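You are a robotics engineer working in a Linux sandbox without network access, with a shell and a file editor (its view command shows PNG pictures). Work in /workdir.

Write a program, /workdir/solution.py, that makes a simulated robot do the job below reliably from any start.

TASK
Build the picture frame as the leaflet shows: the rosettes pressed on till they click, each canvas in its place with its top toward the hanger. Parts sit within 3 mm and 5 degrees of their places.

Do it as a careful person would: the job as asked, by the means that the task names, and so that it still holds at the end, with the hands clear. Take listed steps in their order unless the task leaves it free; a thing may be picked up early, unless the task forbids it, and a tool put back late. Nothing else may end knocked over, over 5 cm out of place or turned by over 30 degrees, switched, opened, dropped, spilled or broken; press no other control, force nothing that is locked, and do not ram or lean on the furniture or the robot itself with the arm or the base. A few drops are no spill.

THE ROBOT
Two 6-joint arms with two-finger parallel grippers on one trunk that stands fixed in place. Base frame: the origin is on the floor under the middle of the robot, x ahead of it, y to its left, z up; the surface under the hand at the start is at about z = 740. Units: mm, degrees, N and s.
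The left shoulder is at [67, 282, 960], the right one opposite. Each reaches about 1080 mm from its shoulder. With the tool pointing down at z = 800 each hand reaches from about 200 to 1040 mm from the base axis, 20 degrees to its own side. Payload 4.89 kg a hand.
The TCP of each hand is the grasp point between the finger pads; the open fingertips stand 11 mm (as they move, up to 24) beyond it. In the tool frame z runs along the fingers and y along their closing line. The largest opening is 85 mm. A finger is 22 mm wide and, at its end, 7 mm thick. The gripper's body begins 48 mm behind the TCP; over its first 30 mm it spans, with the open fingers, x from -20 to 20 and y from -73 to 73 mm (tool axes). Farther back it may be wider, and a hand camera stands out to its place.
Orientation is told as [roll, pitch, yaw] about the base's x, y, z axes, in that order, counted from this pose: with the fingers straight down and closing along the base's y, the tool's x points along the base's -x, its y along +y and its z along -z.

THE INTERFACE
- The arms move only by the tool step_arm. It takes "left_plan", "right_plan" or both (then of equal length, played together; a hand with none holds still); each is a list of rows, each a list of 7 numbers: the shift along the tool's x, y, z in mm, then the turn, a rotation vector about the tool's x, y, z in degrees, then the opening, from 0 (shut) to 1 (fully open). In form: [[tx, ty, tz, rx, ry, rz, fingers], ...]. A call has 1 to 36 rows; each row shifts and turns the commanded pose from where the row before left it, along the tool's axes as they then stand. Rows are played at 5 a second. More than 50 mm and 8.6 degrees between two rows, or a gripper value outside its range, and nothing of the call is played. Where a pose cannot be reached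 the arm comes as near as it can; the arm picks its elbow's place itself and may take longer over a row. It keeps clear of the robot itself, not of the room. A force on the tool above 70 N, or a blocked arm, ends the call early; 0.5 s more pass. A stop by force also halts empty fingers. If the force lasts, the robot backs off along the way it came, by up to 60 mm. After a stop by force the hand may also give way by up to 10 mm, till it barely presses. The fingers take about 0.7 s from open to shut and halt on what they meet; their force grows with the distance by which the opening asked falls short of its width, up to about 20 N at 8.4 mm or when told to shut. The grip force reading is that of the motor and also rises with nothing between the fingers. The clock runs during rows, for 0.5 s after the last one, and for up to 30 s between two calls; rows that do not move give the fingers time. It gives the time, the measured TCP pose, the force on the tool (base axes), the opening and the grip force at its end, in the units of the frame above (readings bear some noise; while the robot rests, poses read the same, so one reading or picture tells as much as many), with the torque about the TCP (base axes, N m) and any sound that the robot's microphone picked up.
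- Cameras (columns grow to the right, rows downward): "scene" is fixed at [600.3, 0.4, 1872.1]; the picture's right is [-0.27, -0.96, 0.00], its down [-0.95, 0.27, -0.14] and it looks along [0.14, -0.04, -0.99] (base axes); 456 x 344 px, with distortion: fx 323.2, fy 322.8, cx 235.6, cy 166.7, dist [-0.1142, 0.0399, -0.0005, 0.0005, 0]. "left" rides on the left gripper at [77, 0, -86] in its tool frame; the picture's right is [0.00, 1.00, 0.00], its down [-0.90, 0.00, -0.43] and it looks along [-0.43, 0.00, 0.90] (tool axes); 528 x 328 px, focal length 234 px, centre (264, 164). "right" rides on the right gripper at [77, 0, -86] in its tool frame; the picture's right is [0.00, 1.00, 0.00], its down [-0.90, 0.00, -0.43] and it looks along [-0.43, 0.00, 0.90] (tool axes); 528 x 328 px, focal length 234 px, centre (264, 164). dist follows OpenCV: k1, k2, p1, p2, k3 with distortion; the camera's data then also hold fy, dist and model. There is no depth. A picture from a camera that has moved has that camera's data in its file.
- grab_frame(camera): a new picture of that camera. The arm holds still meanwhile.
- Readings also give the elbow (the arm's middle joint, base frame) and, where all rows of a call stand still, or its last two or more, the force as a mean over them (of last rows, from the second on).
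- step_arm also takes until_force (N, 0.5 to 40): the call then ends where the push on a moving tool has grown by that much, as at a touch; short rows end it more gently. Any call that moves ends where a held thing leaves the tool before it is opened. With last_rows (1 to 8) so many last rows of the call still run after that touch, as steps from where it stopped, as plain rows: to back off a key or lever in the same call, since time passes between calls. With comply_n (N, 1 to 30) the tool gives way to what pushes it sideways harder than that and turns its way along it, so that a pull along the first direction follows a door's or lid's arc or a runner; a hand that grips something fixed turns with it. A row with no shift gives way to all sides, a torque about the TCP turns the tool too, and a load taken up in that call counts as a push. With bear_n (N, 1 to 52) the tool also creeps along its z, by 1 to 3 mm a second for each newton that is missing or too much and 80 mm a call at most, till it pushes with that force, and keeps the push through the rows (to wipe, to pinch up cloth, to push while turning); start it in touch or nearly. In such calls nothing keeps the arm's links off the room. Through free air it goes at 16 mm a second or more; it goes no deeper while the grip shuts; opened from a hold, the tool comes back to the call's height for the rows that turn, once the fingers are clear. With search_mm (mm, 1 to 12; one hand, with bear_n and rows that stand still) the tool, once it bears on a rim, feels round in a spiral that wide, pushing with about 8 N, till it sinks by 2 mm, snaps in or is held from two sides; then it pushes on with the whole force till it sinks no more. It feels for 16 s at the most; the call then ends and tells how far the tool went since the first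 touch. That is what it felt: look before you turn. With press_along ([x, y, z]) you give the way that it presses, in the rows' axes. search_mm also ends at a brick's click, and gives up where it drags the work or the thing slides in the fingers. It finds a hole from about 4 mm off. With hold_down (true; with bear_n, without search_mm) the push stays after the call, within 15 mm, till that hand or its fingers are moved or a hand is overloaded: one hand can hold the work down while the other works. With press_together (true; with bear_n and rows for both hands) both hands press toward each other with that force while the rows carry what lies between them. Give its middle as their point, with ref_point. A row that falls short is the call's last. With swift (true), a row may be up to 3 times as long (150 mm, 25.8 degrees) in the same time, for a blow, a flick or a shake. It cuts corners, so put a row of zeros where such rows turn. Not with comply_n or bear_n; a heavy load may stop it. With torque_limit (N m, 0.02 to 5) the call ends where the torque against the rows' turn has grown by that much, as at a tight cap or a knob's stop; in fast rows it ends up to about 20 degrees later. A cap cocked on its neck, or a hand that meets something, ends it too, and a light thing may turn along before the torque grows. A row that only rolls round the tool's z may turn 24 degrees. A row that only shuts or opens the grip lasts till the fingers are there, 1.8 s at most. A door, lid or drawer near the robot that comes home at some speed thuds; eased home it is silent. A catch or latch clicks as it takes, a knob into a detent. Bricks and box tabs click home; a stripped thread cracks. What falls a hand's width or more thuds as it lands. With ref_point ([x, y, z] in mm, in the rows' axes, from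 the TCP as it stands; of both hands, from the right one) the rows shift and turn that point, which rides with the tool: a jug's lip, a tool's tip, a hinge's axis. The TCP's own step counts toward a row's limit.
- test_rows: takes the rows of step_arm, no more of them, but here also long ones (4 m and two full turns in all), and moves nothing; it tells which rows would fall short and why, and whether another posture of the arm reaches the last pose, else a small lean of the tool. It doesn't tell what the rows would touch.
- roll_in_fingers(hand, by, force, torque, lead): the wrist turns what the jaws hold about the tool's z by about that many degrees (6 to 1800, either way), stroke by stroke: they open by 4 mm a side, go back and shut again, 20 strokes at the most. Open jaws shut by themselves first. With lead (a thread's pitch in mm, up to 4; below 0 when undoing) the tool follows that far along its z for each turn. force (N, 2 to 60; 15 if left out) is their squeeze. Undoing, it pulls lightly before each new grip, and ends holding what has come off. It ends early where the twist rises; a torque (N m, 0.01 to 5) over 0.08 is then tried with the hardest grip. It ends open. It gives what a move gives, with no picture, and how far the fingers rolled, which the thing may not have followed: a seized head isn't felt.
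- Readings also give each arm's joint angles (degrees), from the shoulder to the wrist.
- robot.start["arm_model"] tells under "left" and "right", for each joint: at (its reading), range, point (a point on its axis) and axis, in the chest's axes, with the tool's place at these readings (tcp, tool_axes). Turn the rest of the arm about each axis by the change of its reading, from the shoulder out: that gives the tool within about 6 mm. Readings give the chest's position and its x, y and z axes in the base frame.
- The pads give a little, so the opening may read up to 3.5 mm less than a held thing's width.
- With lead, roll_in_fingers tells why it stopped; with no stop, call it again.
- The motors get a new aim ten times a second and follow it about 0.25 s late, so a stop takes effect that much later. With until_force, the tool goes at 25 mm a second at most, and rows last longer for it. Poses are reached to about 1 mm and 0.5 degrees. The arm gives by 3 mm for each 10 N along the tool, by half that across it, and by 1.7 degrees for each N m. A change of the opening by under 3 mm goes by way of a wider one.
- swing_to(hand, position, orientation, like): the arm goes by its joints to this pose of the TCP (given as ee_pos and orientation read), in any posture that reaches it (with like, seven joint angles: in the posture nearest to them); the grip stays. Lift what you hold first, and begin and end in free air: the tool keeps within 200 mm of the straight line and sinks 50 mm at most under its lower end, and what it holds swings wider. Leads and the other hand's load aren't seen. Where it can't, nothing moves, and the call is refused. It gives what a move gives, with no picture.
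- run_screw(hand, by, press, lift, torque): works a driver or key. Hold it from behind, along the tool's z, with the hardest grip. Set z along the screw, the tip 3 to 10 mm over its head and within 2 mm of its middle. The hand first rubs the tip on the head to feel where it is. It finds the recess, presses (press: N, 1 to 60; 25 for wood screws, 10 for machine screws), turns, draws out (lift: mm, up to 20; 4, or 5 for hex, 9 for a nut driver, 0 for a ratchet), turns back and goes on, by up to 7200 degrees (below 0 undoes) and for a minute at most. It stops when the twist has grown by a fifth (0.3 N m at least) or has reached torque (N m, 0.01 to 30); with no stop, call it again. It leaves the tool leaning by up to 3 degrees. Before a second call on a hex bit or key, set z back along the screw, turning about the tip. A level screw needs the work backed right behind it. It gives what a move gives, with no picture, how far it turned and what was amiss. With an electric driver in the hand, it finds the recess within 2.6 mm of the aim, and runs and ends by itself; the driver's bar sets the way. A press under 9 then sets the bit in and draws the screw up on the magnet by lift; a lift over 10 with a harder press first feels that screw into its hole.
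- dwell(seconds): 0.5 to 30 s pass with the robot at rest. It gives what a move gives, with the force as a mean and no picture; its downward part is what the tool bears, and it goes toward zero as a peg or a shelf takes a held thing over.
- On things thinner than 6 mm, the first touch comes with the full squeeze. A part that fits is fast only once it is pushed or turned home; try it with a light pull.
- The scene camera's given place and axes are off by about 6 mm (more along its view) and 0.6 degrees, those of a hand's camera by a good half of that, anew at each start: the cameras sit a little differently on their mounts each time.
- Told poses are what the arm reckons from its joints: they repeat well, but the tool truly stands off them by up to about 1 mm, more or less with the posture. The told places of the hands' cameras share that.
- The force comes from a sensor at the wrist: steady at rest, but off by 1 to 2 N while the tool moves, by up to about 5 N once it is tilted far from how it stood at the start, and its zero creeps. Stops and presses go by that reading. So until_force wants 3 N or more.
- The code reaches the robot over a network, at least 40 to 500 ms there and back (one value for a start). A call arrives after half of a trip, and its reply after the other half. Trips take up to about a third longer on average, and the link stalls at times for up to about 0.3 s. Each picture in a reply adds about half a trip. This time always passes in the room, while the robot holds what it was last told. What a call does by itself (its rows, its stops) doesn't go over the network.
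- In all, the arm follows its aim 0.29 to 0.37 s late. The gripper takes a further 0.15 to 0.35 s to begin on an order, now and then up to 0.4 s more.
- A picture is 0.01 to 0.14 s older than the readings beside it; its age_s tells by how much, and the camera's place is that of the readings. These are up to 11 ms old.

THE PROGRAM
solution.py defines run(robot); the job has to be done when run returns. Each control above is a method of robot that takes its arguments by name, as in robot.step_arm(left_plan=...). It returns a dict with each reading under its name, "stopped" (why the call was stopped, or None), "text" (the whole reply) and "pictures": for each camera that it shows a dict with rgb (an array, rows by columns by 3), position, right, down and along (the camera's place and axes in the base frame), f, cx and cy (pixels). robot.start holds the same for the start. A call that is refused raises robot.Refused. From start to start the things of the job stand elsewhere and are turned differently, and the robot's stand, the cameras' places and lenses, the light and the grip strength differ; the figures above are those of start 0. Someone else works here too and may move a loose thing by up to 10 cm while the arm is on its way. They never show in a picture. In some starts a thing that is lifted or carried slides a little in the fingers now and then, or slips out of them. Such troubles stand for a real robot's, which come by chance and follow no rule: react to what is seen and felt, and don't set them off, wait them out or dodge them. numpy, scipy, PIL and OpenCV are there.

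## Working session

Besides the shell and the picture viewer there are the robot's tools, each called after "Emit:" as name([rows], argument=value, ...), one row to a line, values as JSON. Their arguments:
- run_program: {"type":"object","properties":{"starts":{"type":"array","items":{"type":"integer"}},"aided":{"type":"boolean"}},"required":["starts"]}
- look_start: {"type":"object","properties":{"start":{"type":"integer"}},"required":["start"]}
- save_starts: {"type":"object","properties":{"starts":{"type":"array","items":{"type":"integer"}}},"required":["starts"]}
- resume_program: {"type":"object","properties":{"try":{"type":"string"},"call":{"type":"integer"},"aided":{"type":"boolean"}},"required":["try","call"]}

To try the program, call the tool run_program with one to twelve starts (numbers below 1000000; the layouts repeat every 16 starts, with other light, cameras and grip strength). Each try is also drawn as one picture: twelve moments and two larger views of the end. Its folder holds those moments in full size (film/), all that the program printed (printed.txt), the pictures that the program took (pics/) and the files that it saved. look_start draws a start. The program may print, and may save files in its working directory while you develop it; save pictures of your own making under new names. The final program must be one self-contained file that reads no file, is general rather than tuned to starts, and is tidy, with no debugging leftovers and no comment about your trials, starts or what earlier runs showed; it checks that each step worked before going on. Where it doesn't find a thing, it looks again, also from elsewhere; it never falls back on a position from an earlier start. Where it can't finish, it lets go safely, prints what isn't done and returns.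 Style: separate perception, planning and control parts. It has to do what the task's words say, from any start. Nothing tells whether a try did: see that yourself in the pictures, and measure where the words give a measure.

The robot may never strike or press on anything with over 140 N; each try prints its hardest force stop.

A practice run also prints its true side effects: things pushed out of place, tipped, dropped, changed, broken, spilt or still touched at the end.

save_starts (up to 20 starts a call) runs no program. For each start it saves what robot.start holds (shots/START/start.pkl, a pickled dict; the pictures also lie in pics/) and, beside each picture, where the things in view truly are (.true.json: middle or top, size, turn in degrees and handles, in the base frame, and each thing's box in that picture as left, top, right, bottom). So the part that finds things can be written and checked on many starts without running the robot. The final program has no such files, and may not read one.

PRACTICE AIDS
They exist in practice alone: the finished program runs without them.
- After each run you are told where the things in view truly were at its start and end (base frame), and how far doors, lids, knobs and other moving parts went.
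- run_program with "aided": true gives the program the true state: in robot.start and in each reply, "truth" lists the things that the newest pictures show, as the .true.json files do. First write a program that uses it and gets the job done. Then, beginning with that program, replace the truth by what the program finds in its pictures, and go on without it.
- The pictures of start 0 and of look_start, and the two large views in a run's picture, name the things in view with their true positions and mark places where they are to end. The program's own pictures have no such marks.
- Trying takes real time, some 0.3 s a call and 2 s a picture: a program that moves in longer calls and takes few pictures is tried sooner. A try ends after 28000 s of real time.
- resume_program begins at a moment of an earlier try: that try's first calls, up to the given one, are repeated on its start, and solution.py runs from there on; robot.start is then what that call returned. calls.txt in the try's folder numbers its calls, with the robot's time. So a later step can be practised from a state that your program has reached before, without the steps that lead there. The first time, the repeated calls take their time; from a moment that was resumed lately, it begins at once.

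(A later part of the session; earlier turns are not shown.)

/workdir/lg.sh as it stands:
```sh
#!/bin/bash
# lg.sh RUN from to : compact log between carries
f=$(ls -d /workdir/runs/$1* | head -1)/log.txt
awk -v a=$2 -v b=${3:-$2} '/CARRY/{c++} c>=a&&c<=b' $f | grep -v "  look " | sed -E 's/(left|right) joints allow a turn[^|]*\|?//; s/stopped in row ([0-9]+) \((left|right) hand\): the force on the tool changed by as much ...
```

```bash
cd /workdir && python3 sm.py 013_start16 | sed -n 11,26p; W=170 ./lg.sh 013_start16 18 | grep -v "miss\|bear_n\| 1 t " | head -90
```

```text
10 long divider  r x-1 y0 l7 w8 m0 sup 0.00/0.00/0.00 !long divider is not where it was!
11 long divider  r x-1 y0 l7 w8 m4 sup 0.82/0.85/0.76 h-0.1 h-0.0 V0.69(0.9,0.5,0.0,-0.2)
12 short divider r x-21 y0 l0 w8 m2 sup 0.90/1.00/0.83 h2.5 rub h-0.5 h-0.4 V1.00(0.0,0.0,0.0,-0.0)
13 short divider r x-28 y0 l0 w8 m1 sup 0.98/1.00/0.87 h0.1 V1.00(0.1,0.0,0.0,0.0)
14 harbour canva l x0 y0 l0 w50 m7 sup 0.94/0.84/0.81 h0.5 h0.4 V0.97(-0.2,-0.3,-0.0,0.1)
15 cat canvas    l x3 y0 l-15 w50 m3 sup 0.82/0.93/0.83 h-0.9 V0.75(0.5,-0.9,-0.0,0.9)
16 hill canvas   l x0 y90 l-15 w70 m4 sup 0.84/0.78/0.82 h0.3 V0.96(0.4,-0.3,-0.0,0.3)
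17 poppy canvas  l x0 y0 l0 w50 * m0 sup 0.95/1.00/0.00 
18 poppy canvas  r x0 y0 l0 w50 m8 sup 0.95/0.85/0.76 h6.4 rub h5.5 rub h5.3 rub h5.2 rub h5.1 h4.9 h4.3 rub h4.4 rub h4.4 rub h3.8 rub h3.2 h3.0 h5.6 rub h5.3 rub h5.1 rub h5.2 rub h5.2 h5.4 h4.9 rub h4.5 rub h3.6 rub h4.0 rub h3.3 h3.8 !poppy canvas does not go in!
19 poppy canvas  r x0 y180 l0 w50 m1 sup 0.95/0.96/0.76 h-0.3 h-0.5 V0.92(0.2,-0.6,-0.0,-0.3)
20 sunflower can l x3 y0 l-15 w50 * m0 sup 0.98/0.98/0.00 
21 sunflower can r x-2 y0 l7 w50 m5 sup 0.94/0.94/0.78 h5.6 rub h5.5 rub h5.3 rub h5.4 rub h5.6 h5.3 h5.2 rub h5.0 rub h4.5 rub h4.1 rub h4.2 h4.0 h-0.2 V0.76(-0.6,0.4,-0.0,-0.1)
22 palm canvas   l x-0 y-90 l-15 w70 * m0 sup 0.73/0.99/0.00 
23 palm canvas   r x-6 y0 l22 w50 m4 sup 1.00/0.96/0.68 h6.4 rub h6.2 rub h5.0 rub h4.4 rub h3.8 h3.5 h-0.5 h-0.7 V0.98(-0.4,-0.5,-0.0,-0.2) V0.75(-0.3,0.6,-0.0,0.1) V0.91(-0.0,0.1,-0.0,-0.1) V0.72(-0.1,1.8,-0.0,0.2) V0.59(-0.3,-1.0,0.0,-0.2) V0.87(-0.2,-1.1,-0.0,-0.2) V0.75(1.6,-1.6,-0.0,0.2)
[322] CARRY poppy canvas [740. 60.] right x0 yaw0 lean0 side0 w50 slack 14.0 -> poppy canvas cost 0.11 real 928s
[323] 32 t 643.5 [562.2,559.7,1001.6] [0.1,0.1,0.0] F [-0.3,1.3,-0.6] M [-0.19,-0.05,0.01] gap 85.3 
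[324] 36 t 651.6 [729.3,26.8,821.3] [0.3,0.3,85.2] F [0.5,-0.1,-0.7] M [-0.01,0.07,0.02] gap 64.4 
[325] 2 t 652.9 [738.6,59.8,812.3] [0.2,0.3,90.0] F [1.0,0.3,-0.5] M [-0.07,0.14,0.01] gap 64.4 
[326] lying poppy canvas [98] sup 0.95 moved [-0.82 -0.44 0. 0. 0. 0.25] at [740.44 59.18 740. ] 90.2
[326] motif poppy canvas [0.97 0.98]
[327] 2 t 654.6 [740.6,59.2,798.1] [0.0,-0.3,89.9] F [0.2,0.8,0.2] M [-0.14,0.03,0.02] gap 64.4 
[328] 6 {uf8} t 656.7 [740.5,59.3,769.8] [-0.4,0.0,90.4] F [1.2,0.1,0.3] M [-0.04,0.18,0.01] gap 64.4 
[329] lying poppy canvas [99] sup 1.00 moved [ 0.39 0.41 0. 0. 0. -0.21] at [740.04 59.57 740. ] 90.0
[329] motif poppy canvas [0.95 0.95]
[331] 4 t 661.1 [740.8,59.5,812.1] [-0.3,0.2,90.4] F [1.0,0.1,-0.9] M [-0.03,0.15,0.01] gap 50.0 
[332] 27 t 667.4 [866.0,-129.4,811.1] [0.2,0.0,-89.5] F [0.2,-0.2,0.0] M [0.0,0.04,0.01] gap 50.0 
[333] try 0 0.96 [-0.11 -0.13 -0.17 -0.07 -0.12 -0.02]
[333] try 1 0.96 [ 0.1 -0.13 -0.5 -0.1 -0.52 -0.02]
[333] held poppy canvas [100] sup 0.96 moved [-0.11 -0.13 -0.17 -0.07 -0.12 -0.02] at [ 865.97 -129.75 780.93] -89.4
[333] board board [100] sup 0.81 moved [-0.23 -0.27 -0.14 0.03 0.05 0.15] at [894.22 -49.41 740.45] -89.6
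[333] wall long rail [100] sup 0.99 moved [-0. 0. -0. 0. 0. 0.] at [826.49 -50.51 747.94] -89.7
[333] wall short rail [100] sup 0.69 moved [-0.16 0.44 -0. -0. 0. 0.11] at [ 894.82 -176.51 747.96] 0.4
[333] wall long divider [100] sup 1.00 moved [ 0. -0.21 -0. 0. 0. -0.02] at [894.5 -50.07 748. ] -89.4
[333] wall short divider [100] sup 1.00 moved [-0.1 0.01 0. -0. -0. -0.07] at [895.07 -90.05 747.99] 0.4
[334] 4 {uf8} t 669.7 [865.2,-128.9,795.8] [-0.2,0.2,-89.4] F [1.1,-0.1,0.0] M [-0.01,0.16,0.03] gap 50.0 
[335] 3 t 671.2 [865.2,-129.1,795.5] [-0.2,0.2,-89.4] F [1.4,-1.0,-0.4] M [0.12,0.2,0.02] gap 50.0 
[336] 10 {uf4.0} t 673.6 [865.6,-128.7,790.5] [-0.2,0.3,-89.4] F [1.1,-0.1,0.5] M [0.02,0.1,0.0] gap 50.0 TOUCH@9
[336] height 6.4
[339] 6 {uf4.0} t 680.6 [865.2,-128.7,789.6] [-0.2,0.0,-89.6] F [0.9,1.1,1.5] M [-0.11,0.06,0.0] gap 50.0 TOUCH@5
[339] height 5.5
[342] 5 {uf4.0} t 687.6 [865.5,-129.3,789.4] [-0.1,0.2,-89.6] F [0.9,-0.1,0.7] M [0.02,0.09,0.01] gap 50.0 TOUCH@5
[342] height 5.3
[345] 5 {uf4.0} t 694.4 [865.6,-128.8,789.3] [-0.1,0.2,-89.6] F [1.1,-0.4,1.3] M [0.09,0.15,0.02] gap 50.0 TOUCH@4
[345] height 5.2
[348] 5 {uf4.0} t 701.3 [865.5,-129.4,789.2] [-0.2,0.1,-89.6] F [1.8,0.0,1.6] M [0.0,0.2,-0.01] gap 50.0 TOUCH@4
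[348] height 5.1
[349] try 0 0.99 [ 0.31 -0.12 -0.25 -0.06 0.44 0.05]
[349] held poppy canvas [101] sup 0.99 moved [ 0.31 -0.12 -0.25 -0.06 0.44 0.05] at [ 865.14 -129.99 758.78] -89.6
[349] height 4.9
[350] 3 t 703.1 [865.0,-129.3,812.8] [-0.3,0.0,-89.6] F [0.6,0.6,-0.5] M [-0.11,0.1,0.0] gap 50.0 
[351] try 0 0.98 [-0.15 0.08 -0.1 0.1 0.2 0.01]
[351] try 1 0.97 [-0.31 0.09 0.12 0.11 0.82 -0.08]
[351] held poppy canvas [102] sup 0.98 moved [-0.15 0.08 -0.1 0.1 0.2 0.01] at [ 864.67 -129.76 782.29] -89.5
[351] board board [102] sup 0.88 moved [-0.22 -0.08 0.65 -0.05 -0. -0.11] at [894.14 -49.19 741.1 ] -89.7
[351] wall long rail [102] sup 0.99 moved [ 0. -0.09 -0. 0. 0. 0.06] at [826.32 -50.17 748.65] -89.7
[351] wall short rail [102] sup 0.88 moved [-0.15 -0.16 0. 0. 0. -0.02] at [ 894.36 -176.45 748.61] 0.3
[351] wall long divider [102] sup 1.00 moved [ 0. 0.61 0. -0. 0. -0.06] at [895.03 -49.85 748.65] -89.6
[351] wall short divider [102] sup 1.00 moved [ 0.08 0.02 -0. 0. 0. -0.06] at [895. -89.82 748.64] 0.2
[352] 4 {uf8} t 705.4 [865.7,-128.4,795.8] [0.2,-0.2,-89.6] F [0.9,0.3,0.3] M [-0.06,0.12,0.02] gap 50.0 
[353] 3 t 706.9 [865.6,-128.7,796.6] [0.2,-0.2,-89.6] F [1.7,0.2,0.0] M [-0.05,0.26,0.01] gap 50.0 
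[354] 10 {uf4.0} t 709.6 [865.8,-128.7,789.4] [0.1,-0.2,-89.6] F [0.8,0.4,1.2] M [-0.05,0.16,0.01] gap 50.0 TOUCH@10
[354] height 4.3
[357] 4 {uf4.0} t 716.5 [865.5,-128.2,789.5] [0.0,-0.4,-89.7] F [0.9,-0.5,1.0] M [0.09,0.14,0.0] gap 50.0 TOUCH@4
[357] height 4.4
[360] 4 {uf4.0} t 723.4 [865.5,-128.1,789.5] [0.0,-0.3,-89.7] F [0.6,-0.3,2.2] M [0.07,0.1,0.0] gap 50.0 TOUCH@4
[360] height 4.4
[363] 4 {uf4.0} t 730.4 [865.4,-128.0,788.9] [0.0,-0.4,-89.7] F [1.1,0.2,1.1] M [-0.01,0.14,0.0] gap 50.0 TOUCH@4
[363] height 3.8
[366] 4 {uf4.0} t 737.6 [865.3,-128.5,788.3] [0.1,0.2,-89.7] F [1.4,0.2,1.0] M [0.0,0.22,0.0] gap 50.0 TOUCH@4
[366] height 3.2
[367] try 0 0.96 [ 0.22 -0.13 -0.21 -0.04 0.48 0.22]
[367] held poppy canvas [103] sup 0.96 moved [ 0.22 -0.13 -0.21 -0.04 0.48 0.22] at [ 865.04 -129.07 757.57] -89.4
[367] height 3.0
[368] 3 t 739.4 [865.4,-128.3,813.6] [0.3,-0.5,-89.7] F [1.0,0.6,-1.5] M [-0.1,0.15,0.0] gap 50.0 
[369] try 0 0.85 [-0.2 0.1 -0.06 0.15 0.37 -0.23]
[369] try 1 0.98 [-0.68 0.15 0.68 0.31 1.87 -0.44]
[369] held poppy canvas [104] sup 0.85 moved [-0.2 0.1 -0.06 0.15 0.37 -0.23] at [ 865.35 -129.03 782.82] -89.6
[369] board board [104] sup 0.76 moved [-0.87 -0.04 -0.03 0.05 -0.02 0.06] at [894.09 -48.32 741.06] -89.7
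[369] wall long rail [104] sup 0.99 moved [-0. 0.01 -0. 0. 0. -0. ] at [826.28 -49.37 748.56] -89.7
[369] wall short rail [104] sup 0.47 moved [-0.17 -0.58 0. 0. -0. -0.08] at [ 894.29 -176.16 748.62] 0.3
[369] wall long divider [104] sup 1.00 moved [ 0. -0.17 -0. 0. 0. -0.06] at [894.8 -48.98 748.62] -89.6
[369] wall short divider [104] sup 1.00 moved [ 0.09 0.04 -0. -0. 0. 0.12] at [895.08 -88.9 748.62] 0.4
[370] 4 {uf8} t 741.8 [865.6,-127.9,795.4] [-0.2,-1.3,-89.7] F [1.2,-0.2,-0.1] M [0.0,0.17,0.01] gap 50.0 
[371] 3 t 743.3 [865.7,-128.2,797.1] [-0.2,-1.3,-89.7] F [1.4,0.0,-0.2] M [-0.02,0.22,-0.01] gap 50.0 
[372] 10 {uf4.0} t 745.8 [866.5,-128.4,790.9] [-0.1,-1.4,-89.7] F [0.8,-0.1,1.4] M [-0.08,0.11,0.0] gap 50.0 TOUCH@9
[372] height 5.6
[375] 5 {uf4.0} t 752.8 [866.6,-128.0,790.6] [0.0,-1.7,-89.7] F [1.1,-0.4,0.1] M [0.01,0.14,-0.01] gap 50.0 TOUCH@5
[375] height 5.3
[378] 5 {uf4.0} t 759.6 [866.6,-128.0,790.4] [0.1,-1.5,-89.8] F [0.8,0.0,1.5] M [-0.05,0.09,0.01] gap 50.0 TOUCH@4
[378] height 5.1
[381] 5 {uf4.0} t 766.5 [867.0,-127.7,790.5] [-0.2,-1.4,-89.8] F [0.8,-0.2,0.6] M [-0.07,0.08,0.0] gap 50.0 TOUCH@4
[381] height 5.2
[384] 5 {uf4.0} t 773.4 [866.7,-127.9,790.5] [-0.2,-1.4,-89.8] F [1.0,0.2,1.6] M [-0.12,0.11,-0.01] gap 50.0 TOUCH@5
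[384] height 5.2
[385] try 0 0.92 [ 0.07 -0.04 0.19 -0.17 -0.11 0.15]
[385] held poppy canvas [105] sup 0.92 moved [ 0.07 -0.04 0.19 -0.17 -0.11 0.15] at [ 866.33 -129.21 759.93] -89.6
[385] height 5.4
[386] 3 t 775.2 [866.2,-127.8,811.9] [-0.3,-1.3,-89.8] F [1.2,0.1,-1.1] M [-0.05,0.19,0.0] gap 50.0 
[387] try 0 0.94 [-0.18 0.11 0.21 0.12 -0. -0.13]
[387] try 1 0.95 [-0.39 0.14 0.54 0.15 0.33 -0.12]
[387] held poppy canvas [106] sup 0.94 moved [-0.18 0.11 0.21 0.12 -0. -0.13] at [ 865.9 -128.88 781.54] -89.7
[387] board board [106] sup 0.81 moved [ 0.6 -0.2 -0.3 0. 0. -0. ] at [893.89 -48.92 740.76] -89.7
[387] wall long rail [106] sup 0.99 moved [ 0. 0.01 -0. 0. 0. -0. ] at [826.09 -49.96 748.24] -89.7
[387] wall short rail [106] sup 0.67 moved [-0.25 -0.19 -0. 0. 0. -0.03] at [ 893.99 -176.37 748.31] 0.3
```

```bash
cd /workdir && cat tmp/z.py dv.py xlib.py | head -120; cat tmp/s3.py
```

```text
"""z.py RUN scale x0 y0 x1 y1 cols n... : zoomed crops with outlines (board group drawn whole)"""
import sys
sys.path.insert(0,'/workdir')
from dv import *
D=load(sys.argv[1]); sc=float(sys.argv[2]); x0,y0,x1,y1=[int(int(a)*sc) for a in sys.argv[3:7]]; ims=[]
for a in sys.argv[8:]:
    v=D['views'][int(a.rstrip('p'))]; w=mkview(v); items=[]
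    if not a.endswith('p'):
        for f in v['fits']:
            o=occ(f)
            if f['what']=='board':
                M=f['after']@inverse(f['before']); items.append((BOARD,f['after'],o,(255,0,255)))
                for i,(n,p) in enumerate(f['occ']):
                    if KINDS[n].landmarks and abs(p[2,3]-747.5)<4: items.append((KINDS[n],M@p,o[:i]+o[i+1:]+[(BOARD.shape,f['after'])],(255,0,255)))
            else: items.append((KINDS[f['kind']],f['after'],o,(255,255,0) if f['what']!='wall' else (0,255,0)))
    im=draw(w,items,sc)[y0:y1,x0:x1].copy(); cv2.putText(im,a,(4,16),0,.55,(0,0,255),2); ims.append(im)
tile(ims,int(sys.argv[7]))
"""dv.py RUN scale cols n... : views with fitted outlines -> tmp/a.png"""
import sys,pickle,glob
from sol import *
KINDS={k.name:k for k in [BOARD]+[s.kind for s in SLOTS]}
def load(run):
    d=glob.glob(f'/workdir/runs/{run}*')[0] if not run.startswith('/') else run
    return pickle.load(open(d+'/dev.pkl','rb'))
def mkview(v,cam=None):
    w=View.__new__(View); w.tool=v['tool']; w.gap=v['gap']; w.rgb=v['rgb']; w.focal=v['focal']; w.centre=v['centre']; w.size=np.array(v['rgb'].shape[1::-1]); w.camera=cam or Camera(v['mount'],v['table']); w.n=v['n']; return w
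def occ(f): return [(KINDS[n].shape,p) for n,p in f['occ']]
def draw(w,items,sc,label=''):
    im=cv2.resize(w.rgb[...,::-1],None,fx=sc,fy=sc,interpolation=cv2.INTER_CUBIC)
    for kind,place,oc,col in items:
        pts,*_=w.visible_edges(kind.shape,place,oc)
        for u,v in (w.project(pts)+.5)*sc-.5: cv2.circle(im,(int(round(u)),int(round(v))),1 if sc>1.4 else 0,col,-1)
    cv2.putText(im,label,(4,16),0,.55,(0,0,255),2); return im
def tile(ims,cols):
    while len(ims)%cols: ims.append(ims[0]*0)
    cv2.imwrite('/workdir/tmp/a.png',np.vstack([np.hstack(ims[i:i+cols]) for i in range(0,len(ims),cols)]))
if __name__=='__main__':
    D=load(sys.argv[1]); sc=float(sys.argv[2]); ims=[]
    for a in sys.argv[4:]:
        v=D['views'][int(a.rstrip('p'))]; w=mkview(v)
        ims.append(draw(w,[] if a.endswith('p') else [(KINDS[f['kind']],f['after'],occ(f),(255,0,255) if f['what']=='board' else (255,255,0)) for f in v['fits']],sc,a))
    tile(ims,int(sys.argv[3]))
import numpy as np, pickle, time
from scipy.spatial.transform import Rotation as Rot
R0=np.diag([-1.,1,-1])
def ori(roll=0,pitch=0,yaw=0): return Rot.from_euler('xyz',[roll,pitch,yaw],degrees=True).as_matrix()@R0
class X:
    def __init__(s,robot):
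        s.r=robot; s.last=robot.start; s.open={'left':1.,'right':1.}; s.n=0; s.store=[]
    def pose(s,h): return np.array(s.last[h+'_ee_pos'],float), ori(*s.last[h+'_orientation'])
    def move(s,h,p,R,op=None,step=40,rstep=8,hold=0,**kw):
        p0,Ra=s.pose(h); p=np.array(p,float)
        if op is not None: s.open[h]=op
        rv=Rot.from_matrix(Ra.T@R).as_rotvec()
        n=int(max(1,np.ceil(np.linalg.norm(p-p0)/step),np.ceil(np.degrees(np.linalg.norm(rv))/rstep)))
        rows=[];Rc=Ra
        for i in range(n):
            rows.append([*map(float,Rc.T@((p-p0)/n)),*map(float,np.degrees(rv)/n),s.open[h]])
            Rc=Rc@Rot.from_rotvec(rv/n).as_matrix()
        rows+= [[0,0,0,0,0,0,s.open[h]]]*hold
        for i in range(0,len(rows),36):
            s.last=s.r.step_arm(**{h+'_plan':rows[i:i+36]},**kw)
        q,Rq=s.pose(h)
        print(h,'->',p.round(1),'err',(q-p).round(1),'rot',np.degrees(Rot.from_matrix(R.T@Rq).as_rotvec()).round(2),'stop',s.last['stopped'],'F',s.last[h+'_force'],'gap',s.last[h+'_finger_gap'],'t',s.last['clock'],list(s.last.get('pictures',{})))
        return s.last
    def snap(s,h,name):
        r=s.r.grab_frame(camera=h)
        pic=r['pictures'][h]
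        pickle.dump({'pic':pic,'read':{k:v for k,v in s.last.items() if k!='pictures'},'reply':{k:v for k,v in r.items() if k!='pictures'}},open(f'{name}.pkl','wb'))
        return pic
    def look(s,h,target,dist,R,name):
        along=R@np.array([-0.43,0,0.903]); cam=np.array(target,float)-along*dist
        s.move(h,cam-R@np.array([77,0,-86.]),R,hold=1)
        return s.snap(h,name)
def ik(h,p,R):
    """returns (stretch mm, joints)"""
    sg=1 if h=='left' else -1
    s=np.array([60,420*sg,960.]); a=R[:,2]
    w=np.array(p,float)-242*a-s
    r=np.hypot(w[0],w[1]); 
    phi=np.arctan2(w[1],w[0])+sg*np.arcsin(133.3/r)
    u=np.array([np.cos(phi),np.sin(phi),0]); n=np.array([-np.sin(phi),np.cos(phi),0])
    e=np.cross(a,n); e/=np.linalg.norm(e)
    q=w-99.7*e
    return np.hypot(q@u,q[2]), np.degrees(phi), np.degrees(np.arccos(np.clip(n@a,-1,1)))
import sys,glob,pickle
sys.path.insert(0,'/workdir')
from dv import *
np.set_printoptions(precision=2,suppress=True,linewidth=200)
def go(run,carry):
    D=load(run); calls=sorted(D['states']); a=calls[carry-1]; b=(calls+[1e9])[carry]; st=D['states'][a]
    L=Layout(st['board'],None); L.fitted={SLOTS[i]:p for i,p in st['fitted'].items()}
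    print(run,carry)
    for v in D['views']:
        if not a<v['call']<=b: continue
        w=mkview(v); h=[f for f in v['fits'] if f['what']=='held']
        for f in v['fits']:
            if f['what']=='board': L.board=f['after']
        for f in v['fits']:
            if f['what']=='wall' and f['support']>.5:
                s=min(L.fitted,key=lambda s:distance(L.board@s.seat,f['after'])+100*(s.kind.name!=f['kind'])); L.fitted[s]=inverse(L.board)@f['after']
        if not h: continue
        k=KINDS[h[0]['kind']]; P=h[0]['after']
        slot=min([s for s in SLOTS if s.kind is k],key=lambda s:distance(L.board@s.seat,P))
        o=untwist(inverse(L.seat(slot))@P)
        if o[2]>25: print('  hover',v['n'],'boardz',round(L.board[2,3]-740,1),'held',(inverse(w.tool)@P)[:3,3], 'seatshift',(inverse(L.board@slot.seat)@L.seat(slot))[:2,3]); continue
        cs=[kk.shape for kk in CANVASES.values()]
        B,s=fit_frame([w],[x for x in L.frame() if x[0] not in cs],[(k.shape,P)]+[x for x in L.frame() if x[0] in cs])
        old=L.board; L.board=B; o2=untwist(inverse(L.seat(slot))@P); L.board=old
        print('     low',v['n'],'by hover frame',o[[0,1,2,5]],'by own frame',o2[[0,1,2,5]],'tilt',o[3:5],f'sup {h[0]["support"]:.2f} {s:.2f}')
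for r,c in (('012_start19',18),('012_start24',16),('012_start31',23),('012_start21',12),('012_start17',16),('012_start19',13)): go(r,c)
```

```bash
cd /workdir && python3 tmp/z.py 013_start16 3 130 60 400 250 2 100 101p 102p 103p
```

```text
(no output)
```

View /workdir/tmp/a.png

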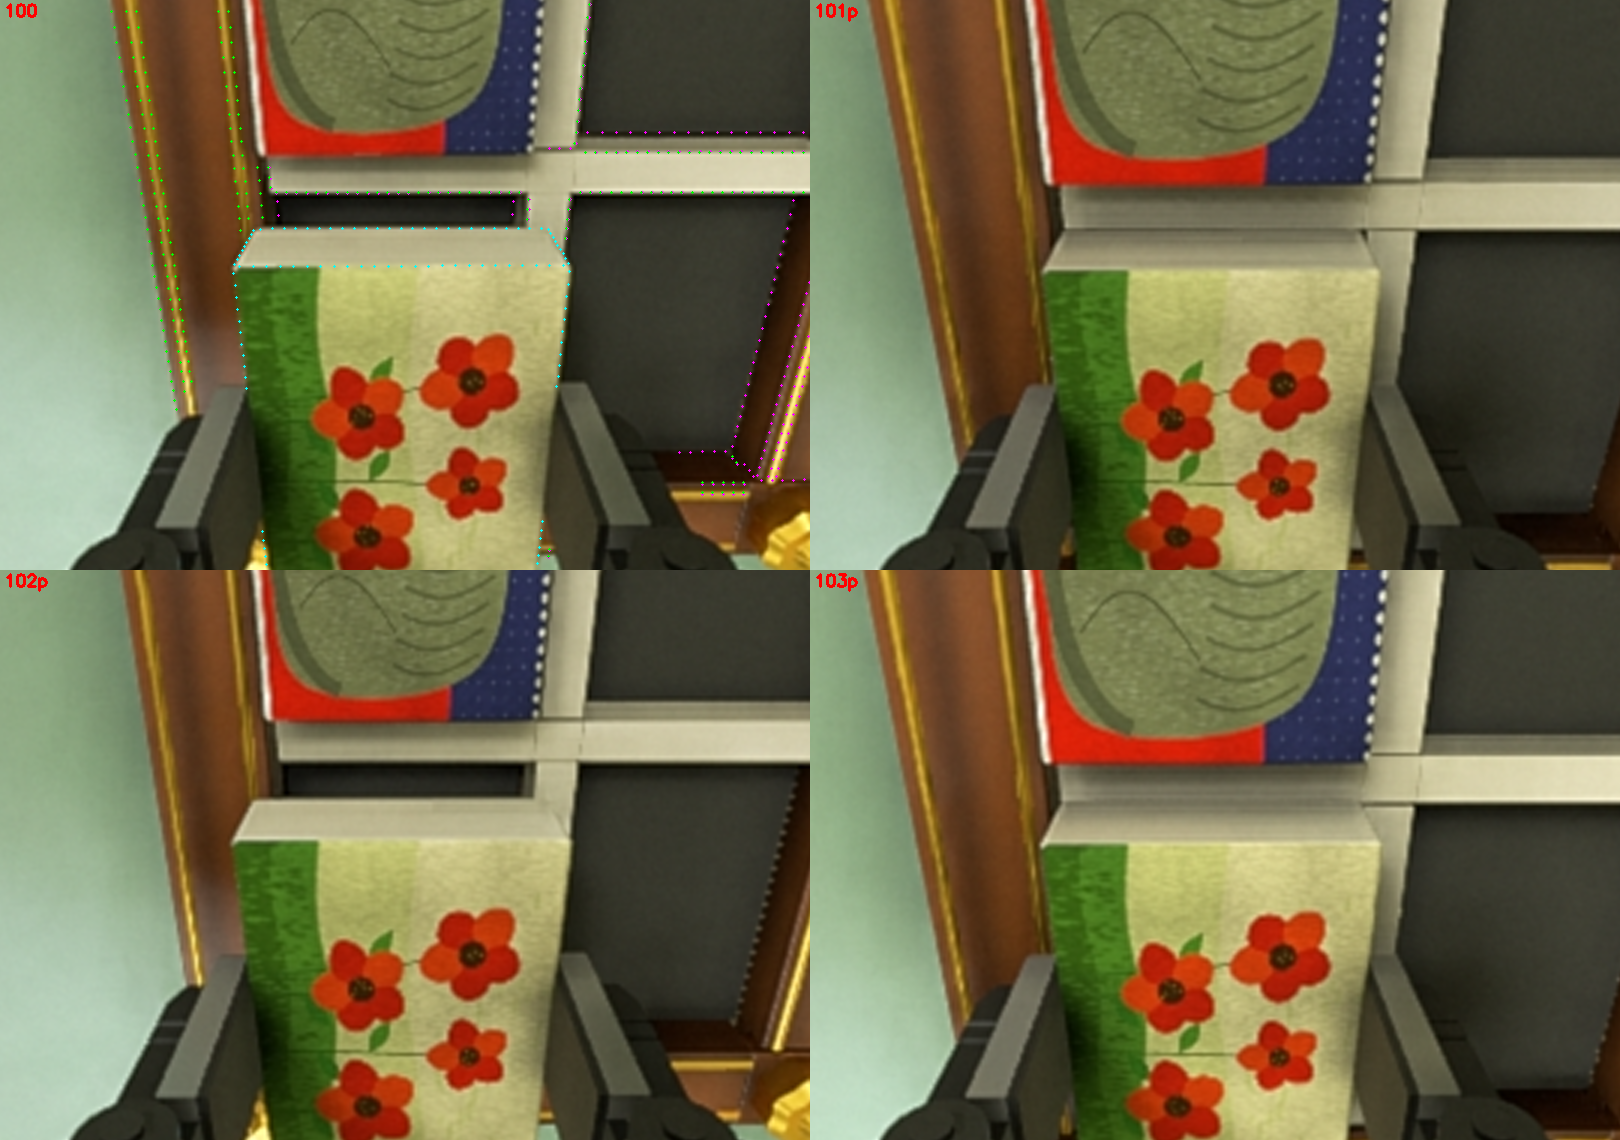

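```bash
cd /workdir && python3 tmp/z.py 013_start18 2 0 40 528 260 2 70p 71p 72p 73p 74p 76p
```

```text
(no output)
```

View /workdir/tmp/a.png

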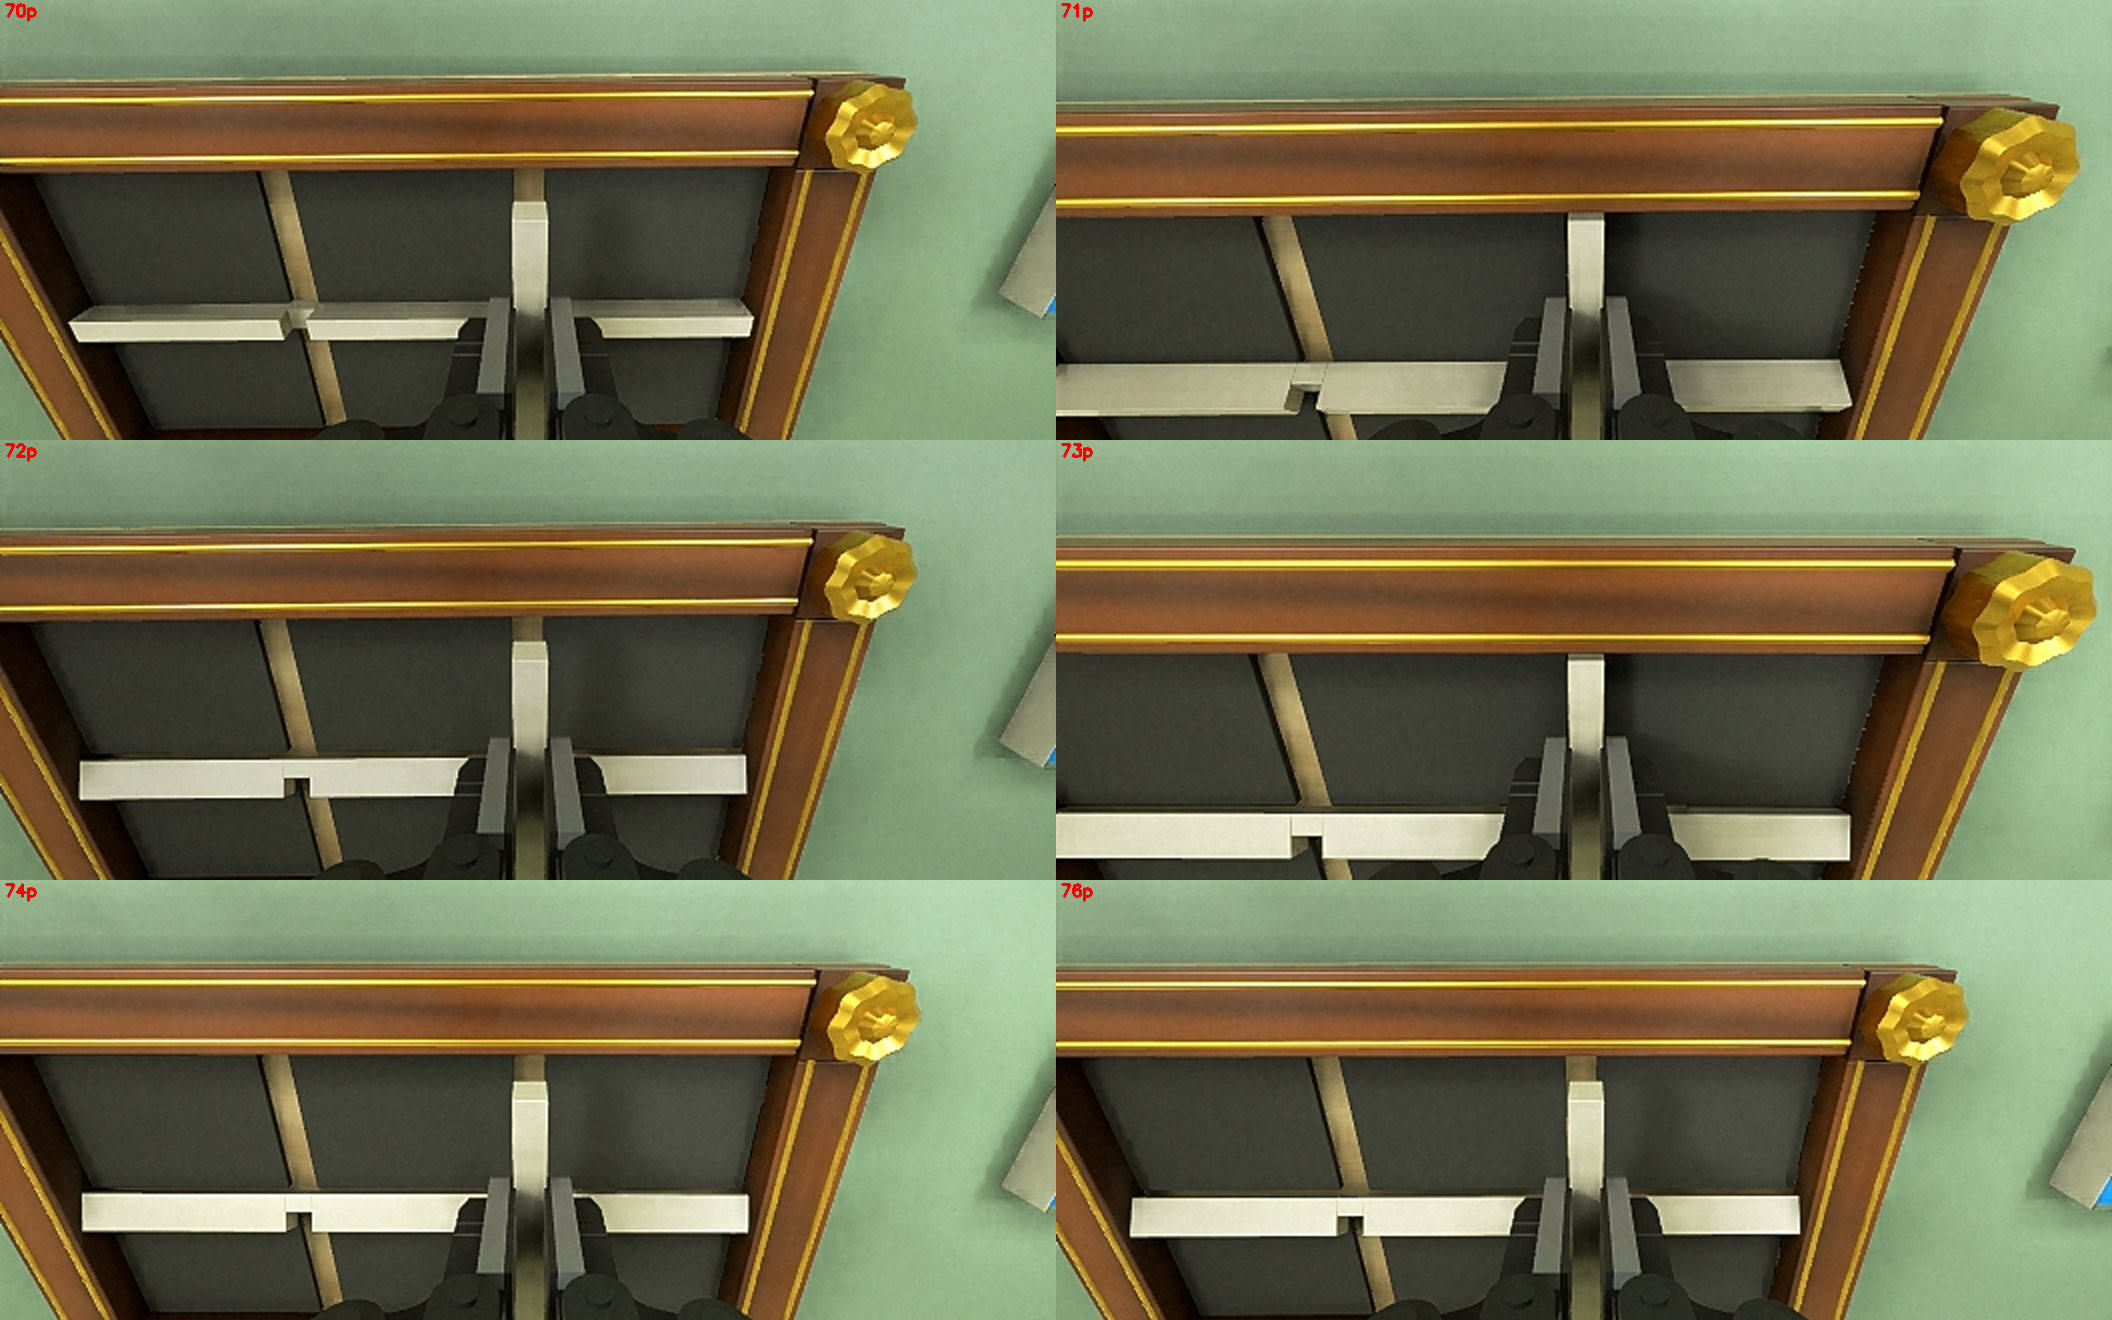

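```bash
cd /workdir && python3 sm.py 013_start31 | sed -n 6,18p | cut -c1-200; W=210 ./lg.sh 013_start31 7 8 | head -60
```

```text
 5 short rail    r x19 y0 l7 w23 m1 sup 0.98/0.95/0.85 h12.1 S-0.4,0.7,-1.2 h-0.2 V0.97(0.5,-0.1,0.0,-0.2)
 6 rosette       r x0 y0 l0 w22 m5 sup 0.64/0.88/0.71 snap h1.0 V0.59(-0.2,0.6,-0.0,-1.2)
 7 rosette       r x0 y0 l0 w22 m0 sup 0.72/0.00/0.00 !right arm was stopped: stopped in ro!
 8 rosette       r x0 y45 l0 w22 m4 sup 0.77/0.88/0.62 snap h0.8 V0.76(0.5,0.1,0.0,0.3)
 9 rosette       r x0 y0 l0 w22 m3 sup 0.56/0.88/0.93 snap h0.2 V0.61(0.1,1.0,-0.0,-0.8)
10 rosette       r x7 y23 l-45 w22 * m0 sup 0.33/0.00/0.00 !rosette is not where it was!
11 rosette       r x0 y0 l0 w22 * m0 sup 0.60/0.53/0.00 
12 rosette       l x-2 y-135 l-15 w22 m0 sup 0.41/0.00/0.00 !rosette is not where it was!
13 rosette       l x-2 y45 l15 w22 m5 sup 0.60/0.25/0.91 h8.0 S4.7,6.3,-8.2 h-0.2 !rosette sits badly in the fingers! !thing is in the way of the rosette! !thing is in the way of the rosette! !thing i
14 rosette       l x-1 y45 l7 w22 m1 sup 0.78/0.85/0.89 snap h0.6 V0.89(0.6,0.6,0.0,0.2)
15 long divider  r x-59 y0 l-30 w8 m3 sup 0.66/0.76/0.80 h4.0 rub h0.9 h1.0 V1.00(1.6,-0.1,0.0,0.0)
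16 short divider r x-21 y0 l0 w8 m12 sup 1.00/0.84/0.81 h14.4 rub h7.0 rub h7.1 rub h7.0 rub h6.9 h17.0 rub h17.0 rub h16.8 rub h16.6 rub h16.5 h16.8 rub h16.5 rub h16.5 rub h11.4 rub h10.6 h16.2 rub 
17 short divider l x21 y0 l0 w8 m0 sup 0.68/0.00/0.00 !left arm was stopped: stopped in row!
[145] CARRY rosette [ 803.48 -419.92] right x0 yaw0 lean0 side0 w22 slack 14.0 -> bottom left rosette cost 0.13 real 438s
[146] 13 t 291.1 [803.0,-419.6,812.2] [0.1,-0.1,0.0] F [0.5,-0.9,-0.2] M [0.14,0.09,0.0] gap 36.7 
[147] lying rosette [50] sup 0.75 moved [ 1.17 0.59 0. 0. 0. 15.52] at [ 804.65 -419.33 740. ] 15.5
[148] 3 t 292.6 [804.7,-419.5,794.3] [-0.3,0.2,15.6] F [-0.2,-0.6,0.5] M [0.1,-0.01,0.02] gap 36.7 
[149] 6 {uf8} t 294.5 [804.9,-419.0,766.4] [0.1,-0.2,15.6] F [0.7,-0.5,0.0] M [0.08,0.09,0.01] gap 36.7 
[150] lying rosette [51] sup 0.79 moved [-0.33 0.01 0. 0. 0. 0.23] at [ 804.32 -419.41 740. ] 15.8
[151] 1 t 296.1 [804.9,-419.1,766.5] [0.1,-0.2,15.6] F [0.9,-0.5,0.2] M [0.07,0.14,0.03] gap 22.4 
[152] 4 t 297.6 [804.4,-419.1,808.6] [0.1,-0.2,15.6] F [0.0,-0.4,-0.2] M [0.04,-0.01,-0.02] gap 22.4 
[153] 11 t 300.9 [922.2,-179.6,807.9] [0.3,0.2,86.0] F [0.4,-1.0,-0.5] M [0.17,0.06,-0.02] gap 0.0 stopped in row 11 (right hand): the held thing left the tool; the commanded pose is now the measured one
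[153] SETBACK the right arm was stopped: stopped in row 11 (right hand): the held thing left the tool; the commanded pose is now the measured one
[154] 13 t 304.2 [861.0,-180.3,943.1] [0.1,-0.3,-0.1] F [0.3,-0.1,-1.3] M [0.01,0.05,-0.02] gap 84.7 
[155] presence short divider 0.00
[155] lying rosette [52] sup 0.72 moved [ 3.22 -4.2 0. 0. 0. -5.98] at [ 931.77 -245.5 740. ] -1.0
[155] detect [('rosette',[932.0,-246.0],-1,0.64)]
[155] CARRY rosette [ 734.49 -501.93] right x0 yaw45 lean0 side0 w22 slack 14.0 -> bottom left rosette cost 0.19 real 465s
[156] 20 t 311.0 [733.5,-501.9,812.5] [0.2,0.3,49.6] F [0.9,-0.3,0.1] M [0.05,0.1,0.01] gap 36.1 
[157] lying rosette [53] sup 0.77 moved [ 0.85 -0.25 0. 0. 0. 15.91] at [ 735.36 -502.12 740. ] 20.5
[158] 3 t 312.5 [735.1,-501.7,795.0] [0.3,0.2,65.5] F [0.1,-0.9,-0.8] M [0.14,0.02,-0.02] gap 36.1 
[159] 6 {uf8} t 314.4 [736.1,-502.1,766.0] [-0.3,-0.2,65.4] F [-0.6,0.4,0.0] M [-0.05,-0.08,-0.01] gap 36.1 
[160] lying rosette [54] sup 0.95 moved [-0.04 0.16 0. 0. 0. 1.13] at [ 735.26 -501.98 740. ] 21.6
[161] 1 t 315.9 [736.1,-502.1,766.1] [-0.3,-0.2,65.4] F [-0.4,0.4,0.0] M [-0.04,-0.07,-0.01] gap 22.4 
[162] 4 t 317.4 [735.8,-501.9,807.3] [-0.3,-0.2,65.4] F [-0.4,-0.6,-1.0] M [0.08,-0.07,-0.01] gap 22.4 
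[163] 12 t 321.6 [921.8,-181.7,808.6] [-0.2,0.0,131.1] F [0.1,-0.4,-0.2] M [0.07,0.0,-0.01] gap 22.4 
[164] try 0 0.88 [-0.01 -0.03 -0.01 -0.01 0.02 1.38]
[164] held rosette [55] sup 0.88 moved [-0.01 -0.03 -0.01 -0.01 0.02 1.38] at [ 922.15 -181.9 782.5 ] 87.5
[164] board board [55] sup 0.62 moved [-0.11 0.33 0.01 -0.02 0.05 -0.04] at [861.88 -48.32 740.07] 86.2
[165] 3 {uf8} t 324.1 [921.0,-178.5,799.1] [0.2,0.1,129.8] F [0.1,-0.2,-0.1] M [0.06,0.03,-0.04] gap 22.4 
[165] miss [0.31 1.27 0.45] 0.00
[166] 3 t 325.4 [920.4,-179.2,798.2] [0.2,0.1,129.8] F [-0.2,-0.6,0.0] M [0.09,-0.02,0.0] gap 22.4 
[166] miss [-0.29 0.57 -0.45] 0.00
[167] 3 t 326.7 [920.9,-180.5,798.4] [0.2,0.1,129.8] F [0.0,-0.6,0.1] M [0.09,0.01,-0.03] gap 22.4 
[167] miss [ 0.21 -0.73 -0.25] 0.00
[168] 3 t 328.0 [920.4,-179.6,798.7] [0.2,0.1,129.8] F [-0.2,0.4,-0.5] M [-0.05,-0.03,-0.03] gap 22.4 
[168] miss [-0.29 0.17 0.05] 0.00
[169] 12 {uf4.0} t 331.2 [920.6,-179.5,788.2] [0.2,0.1,129.8] F [0.7,-0.1,-1.5] M [-0.01,0.03,-0.02] gap 22.4 heard: snap | TOUCH@12
[169] height 0.8
[170] 1 t 332.5 [920.6,-179.5,789.3] [0.2,0.1,129.8] F [0.5,-0.7,-0.5] M [0.1,0.07,-0.01] gap 29.7 
[171] 3 t 333.9 [920.2,-179.8,818.8] [0.2,0.1,129.8] F [0.2,-0.6,-0.8] M [0.07,0.03,-0.02] gap 29.7 
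[172] board board [56] sup 0.63 moved [-0.2 0.53 0.01 -0.02 0.01 0.03] at [861.34 -48.49 740.08] 86.2
[172] fitted rosette [56] sup 0.76 moved [ 0.49 0.1 0. 0. -0. 0.3 ] at [ 920.34 -179.75 761.36] 86.5
```

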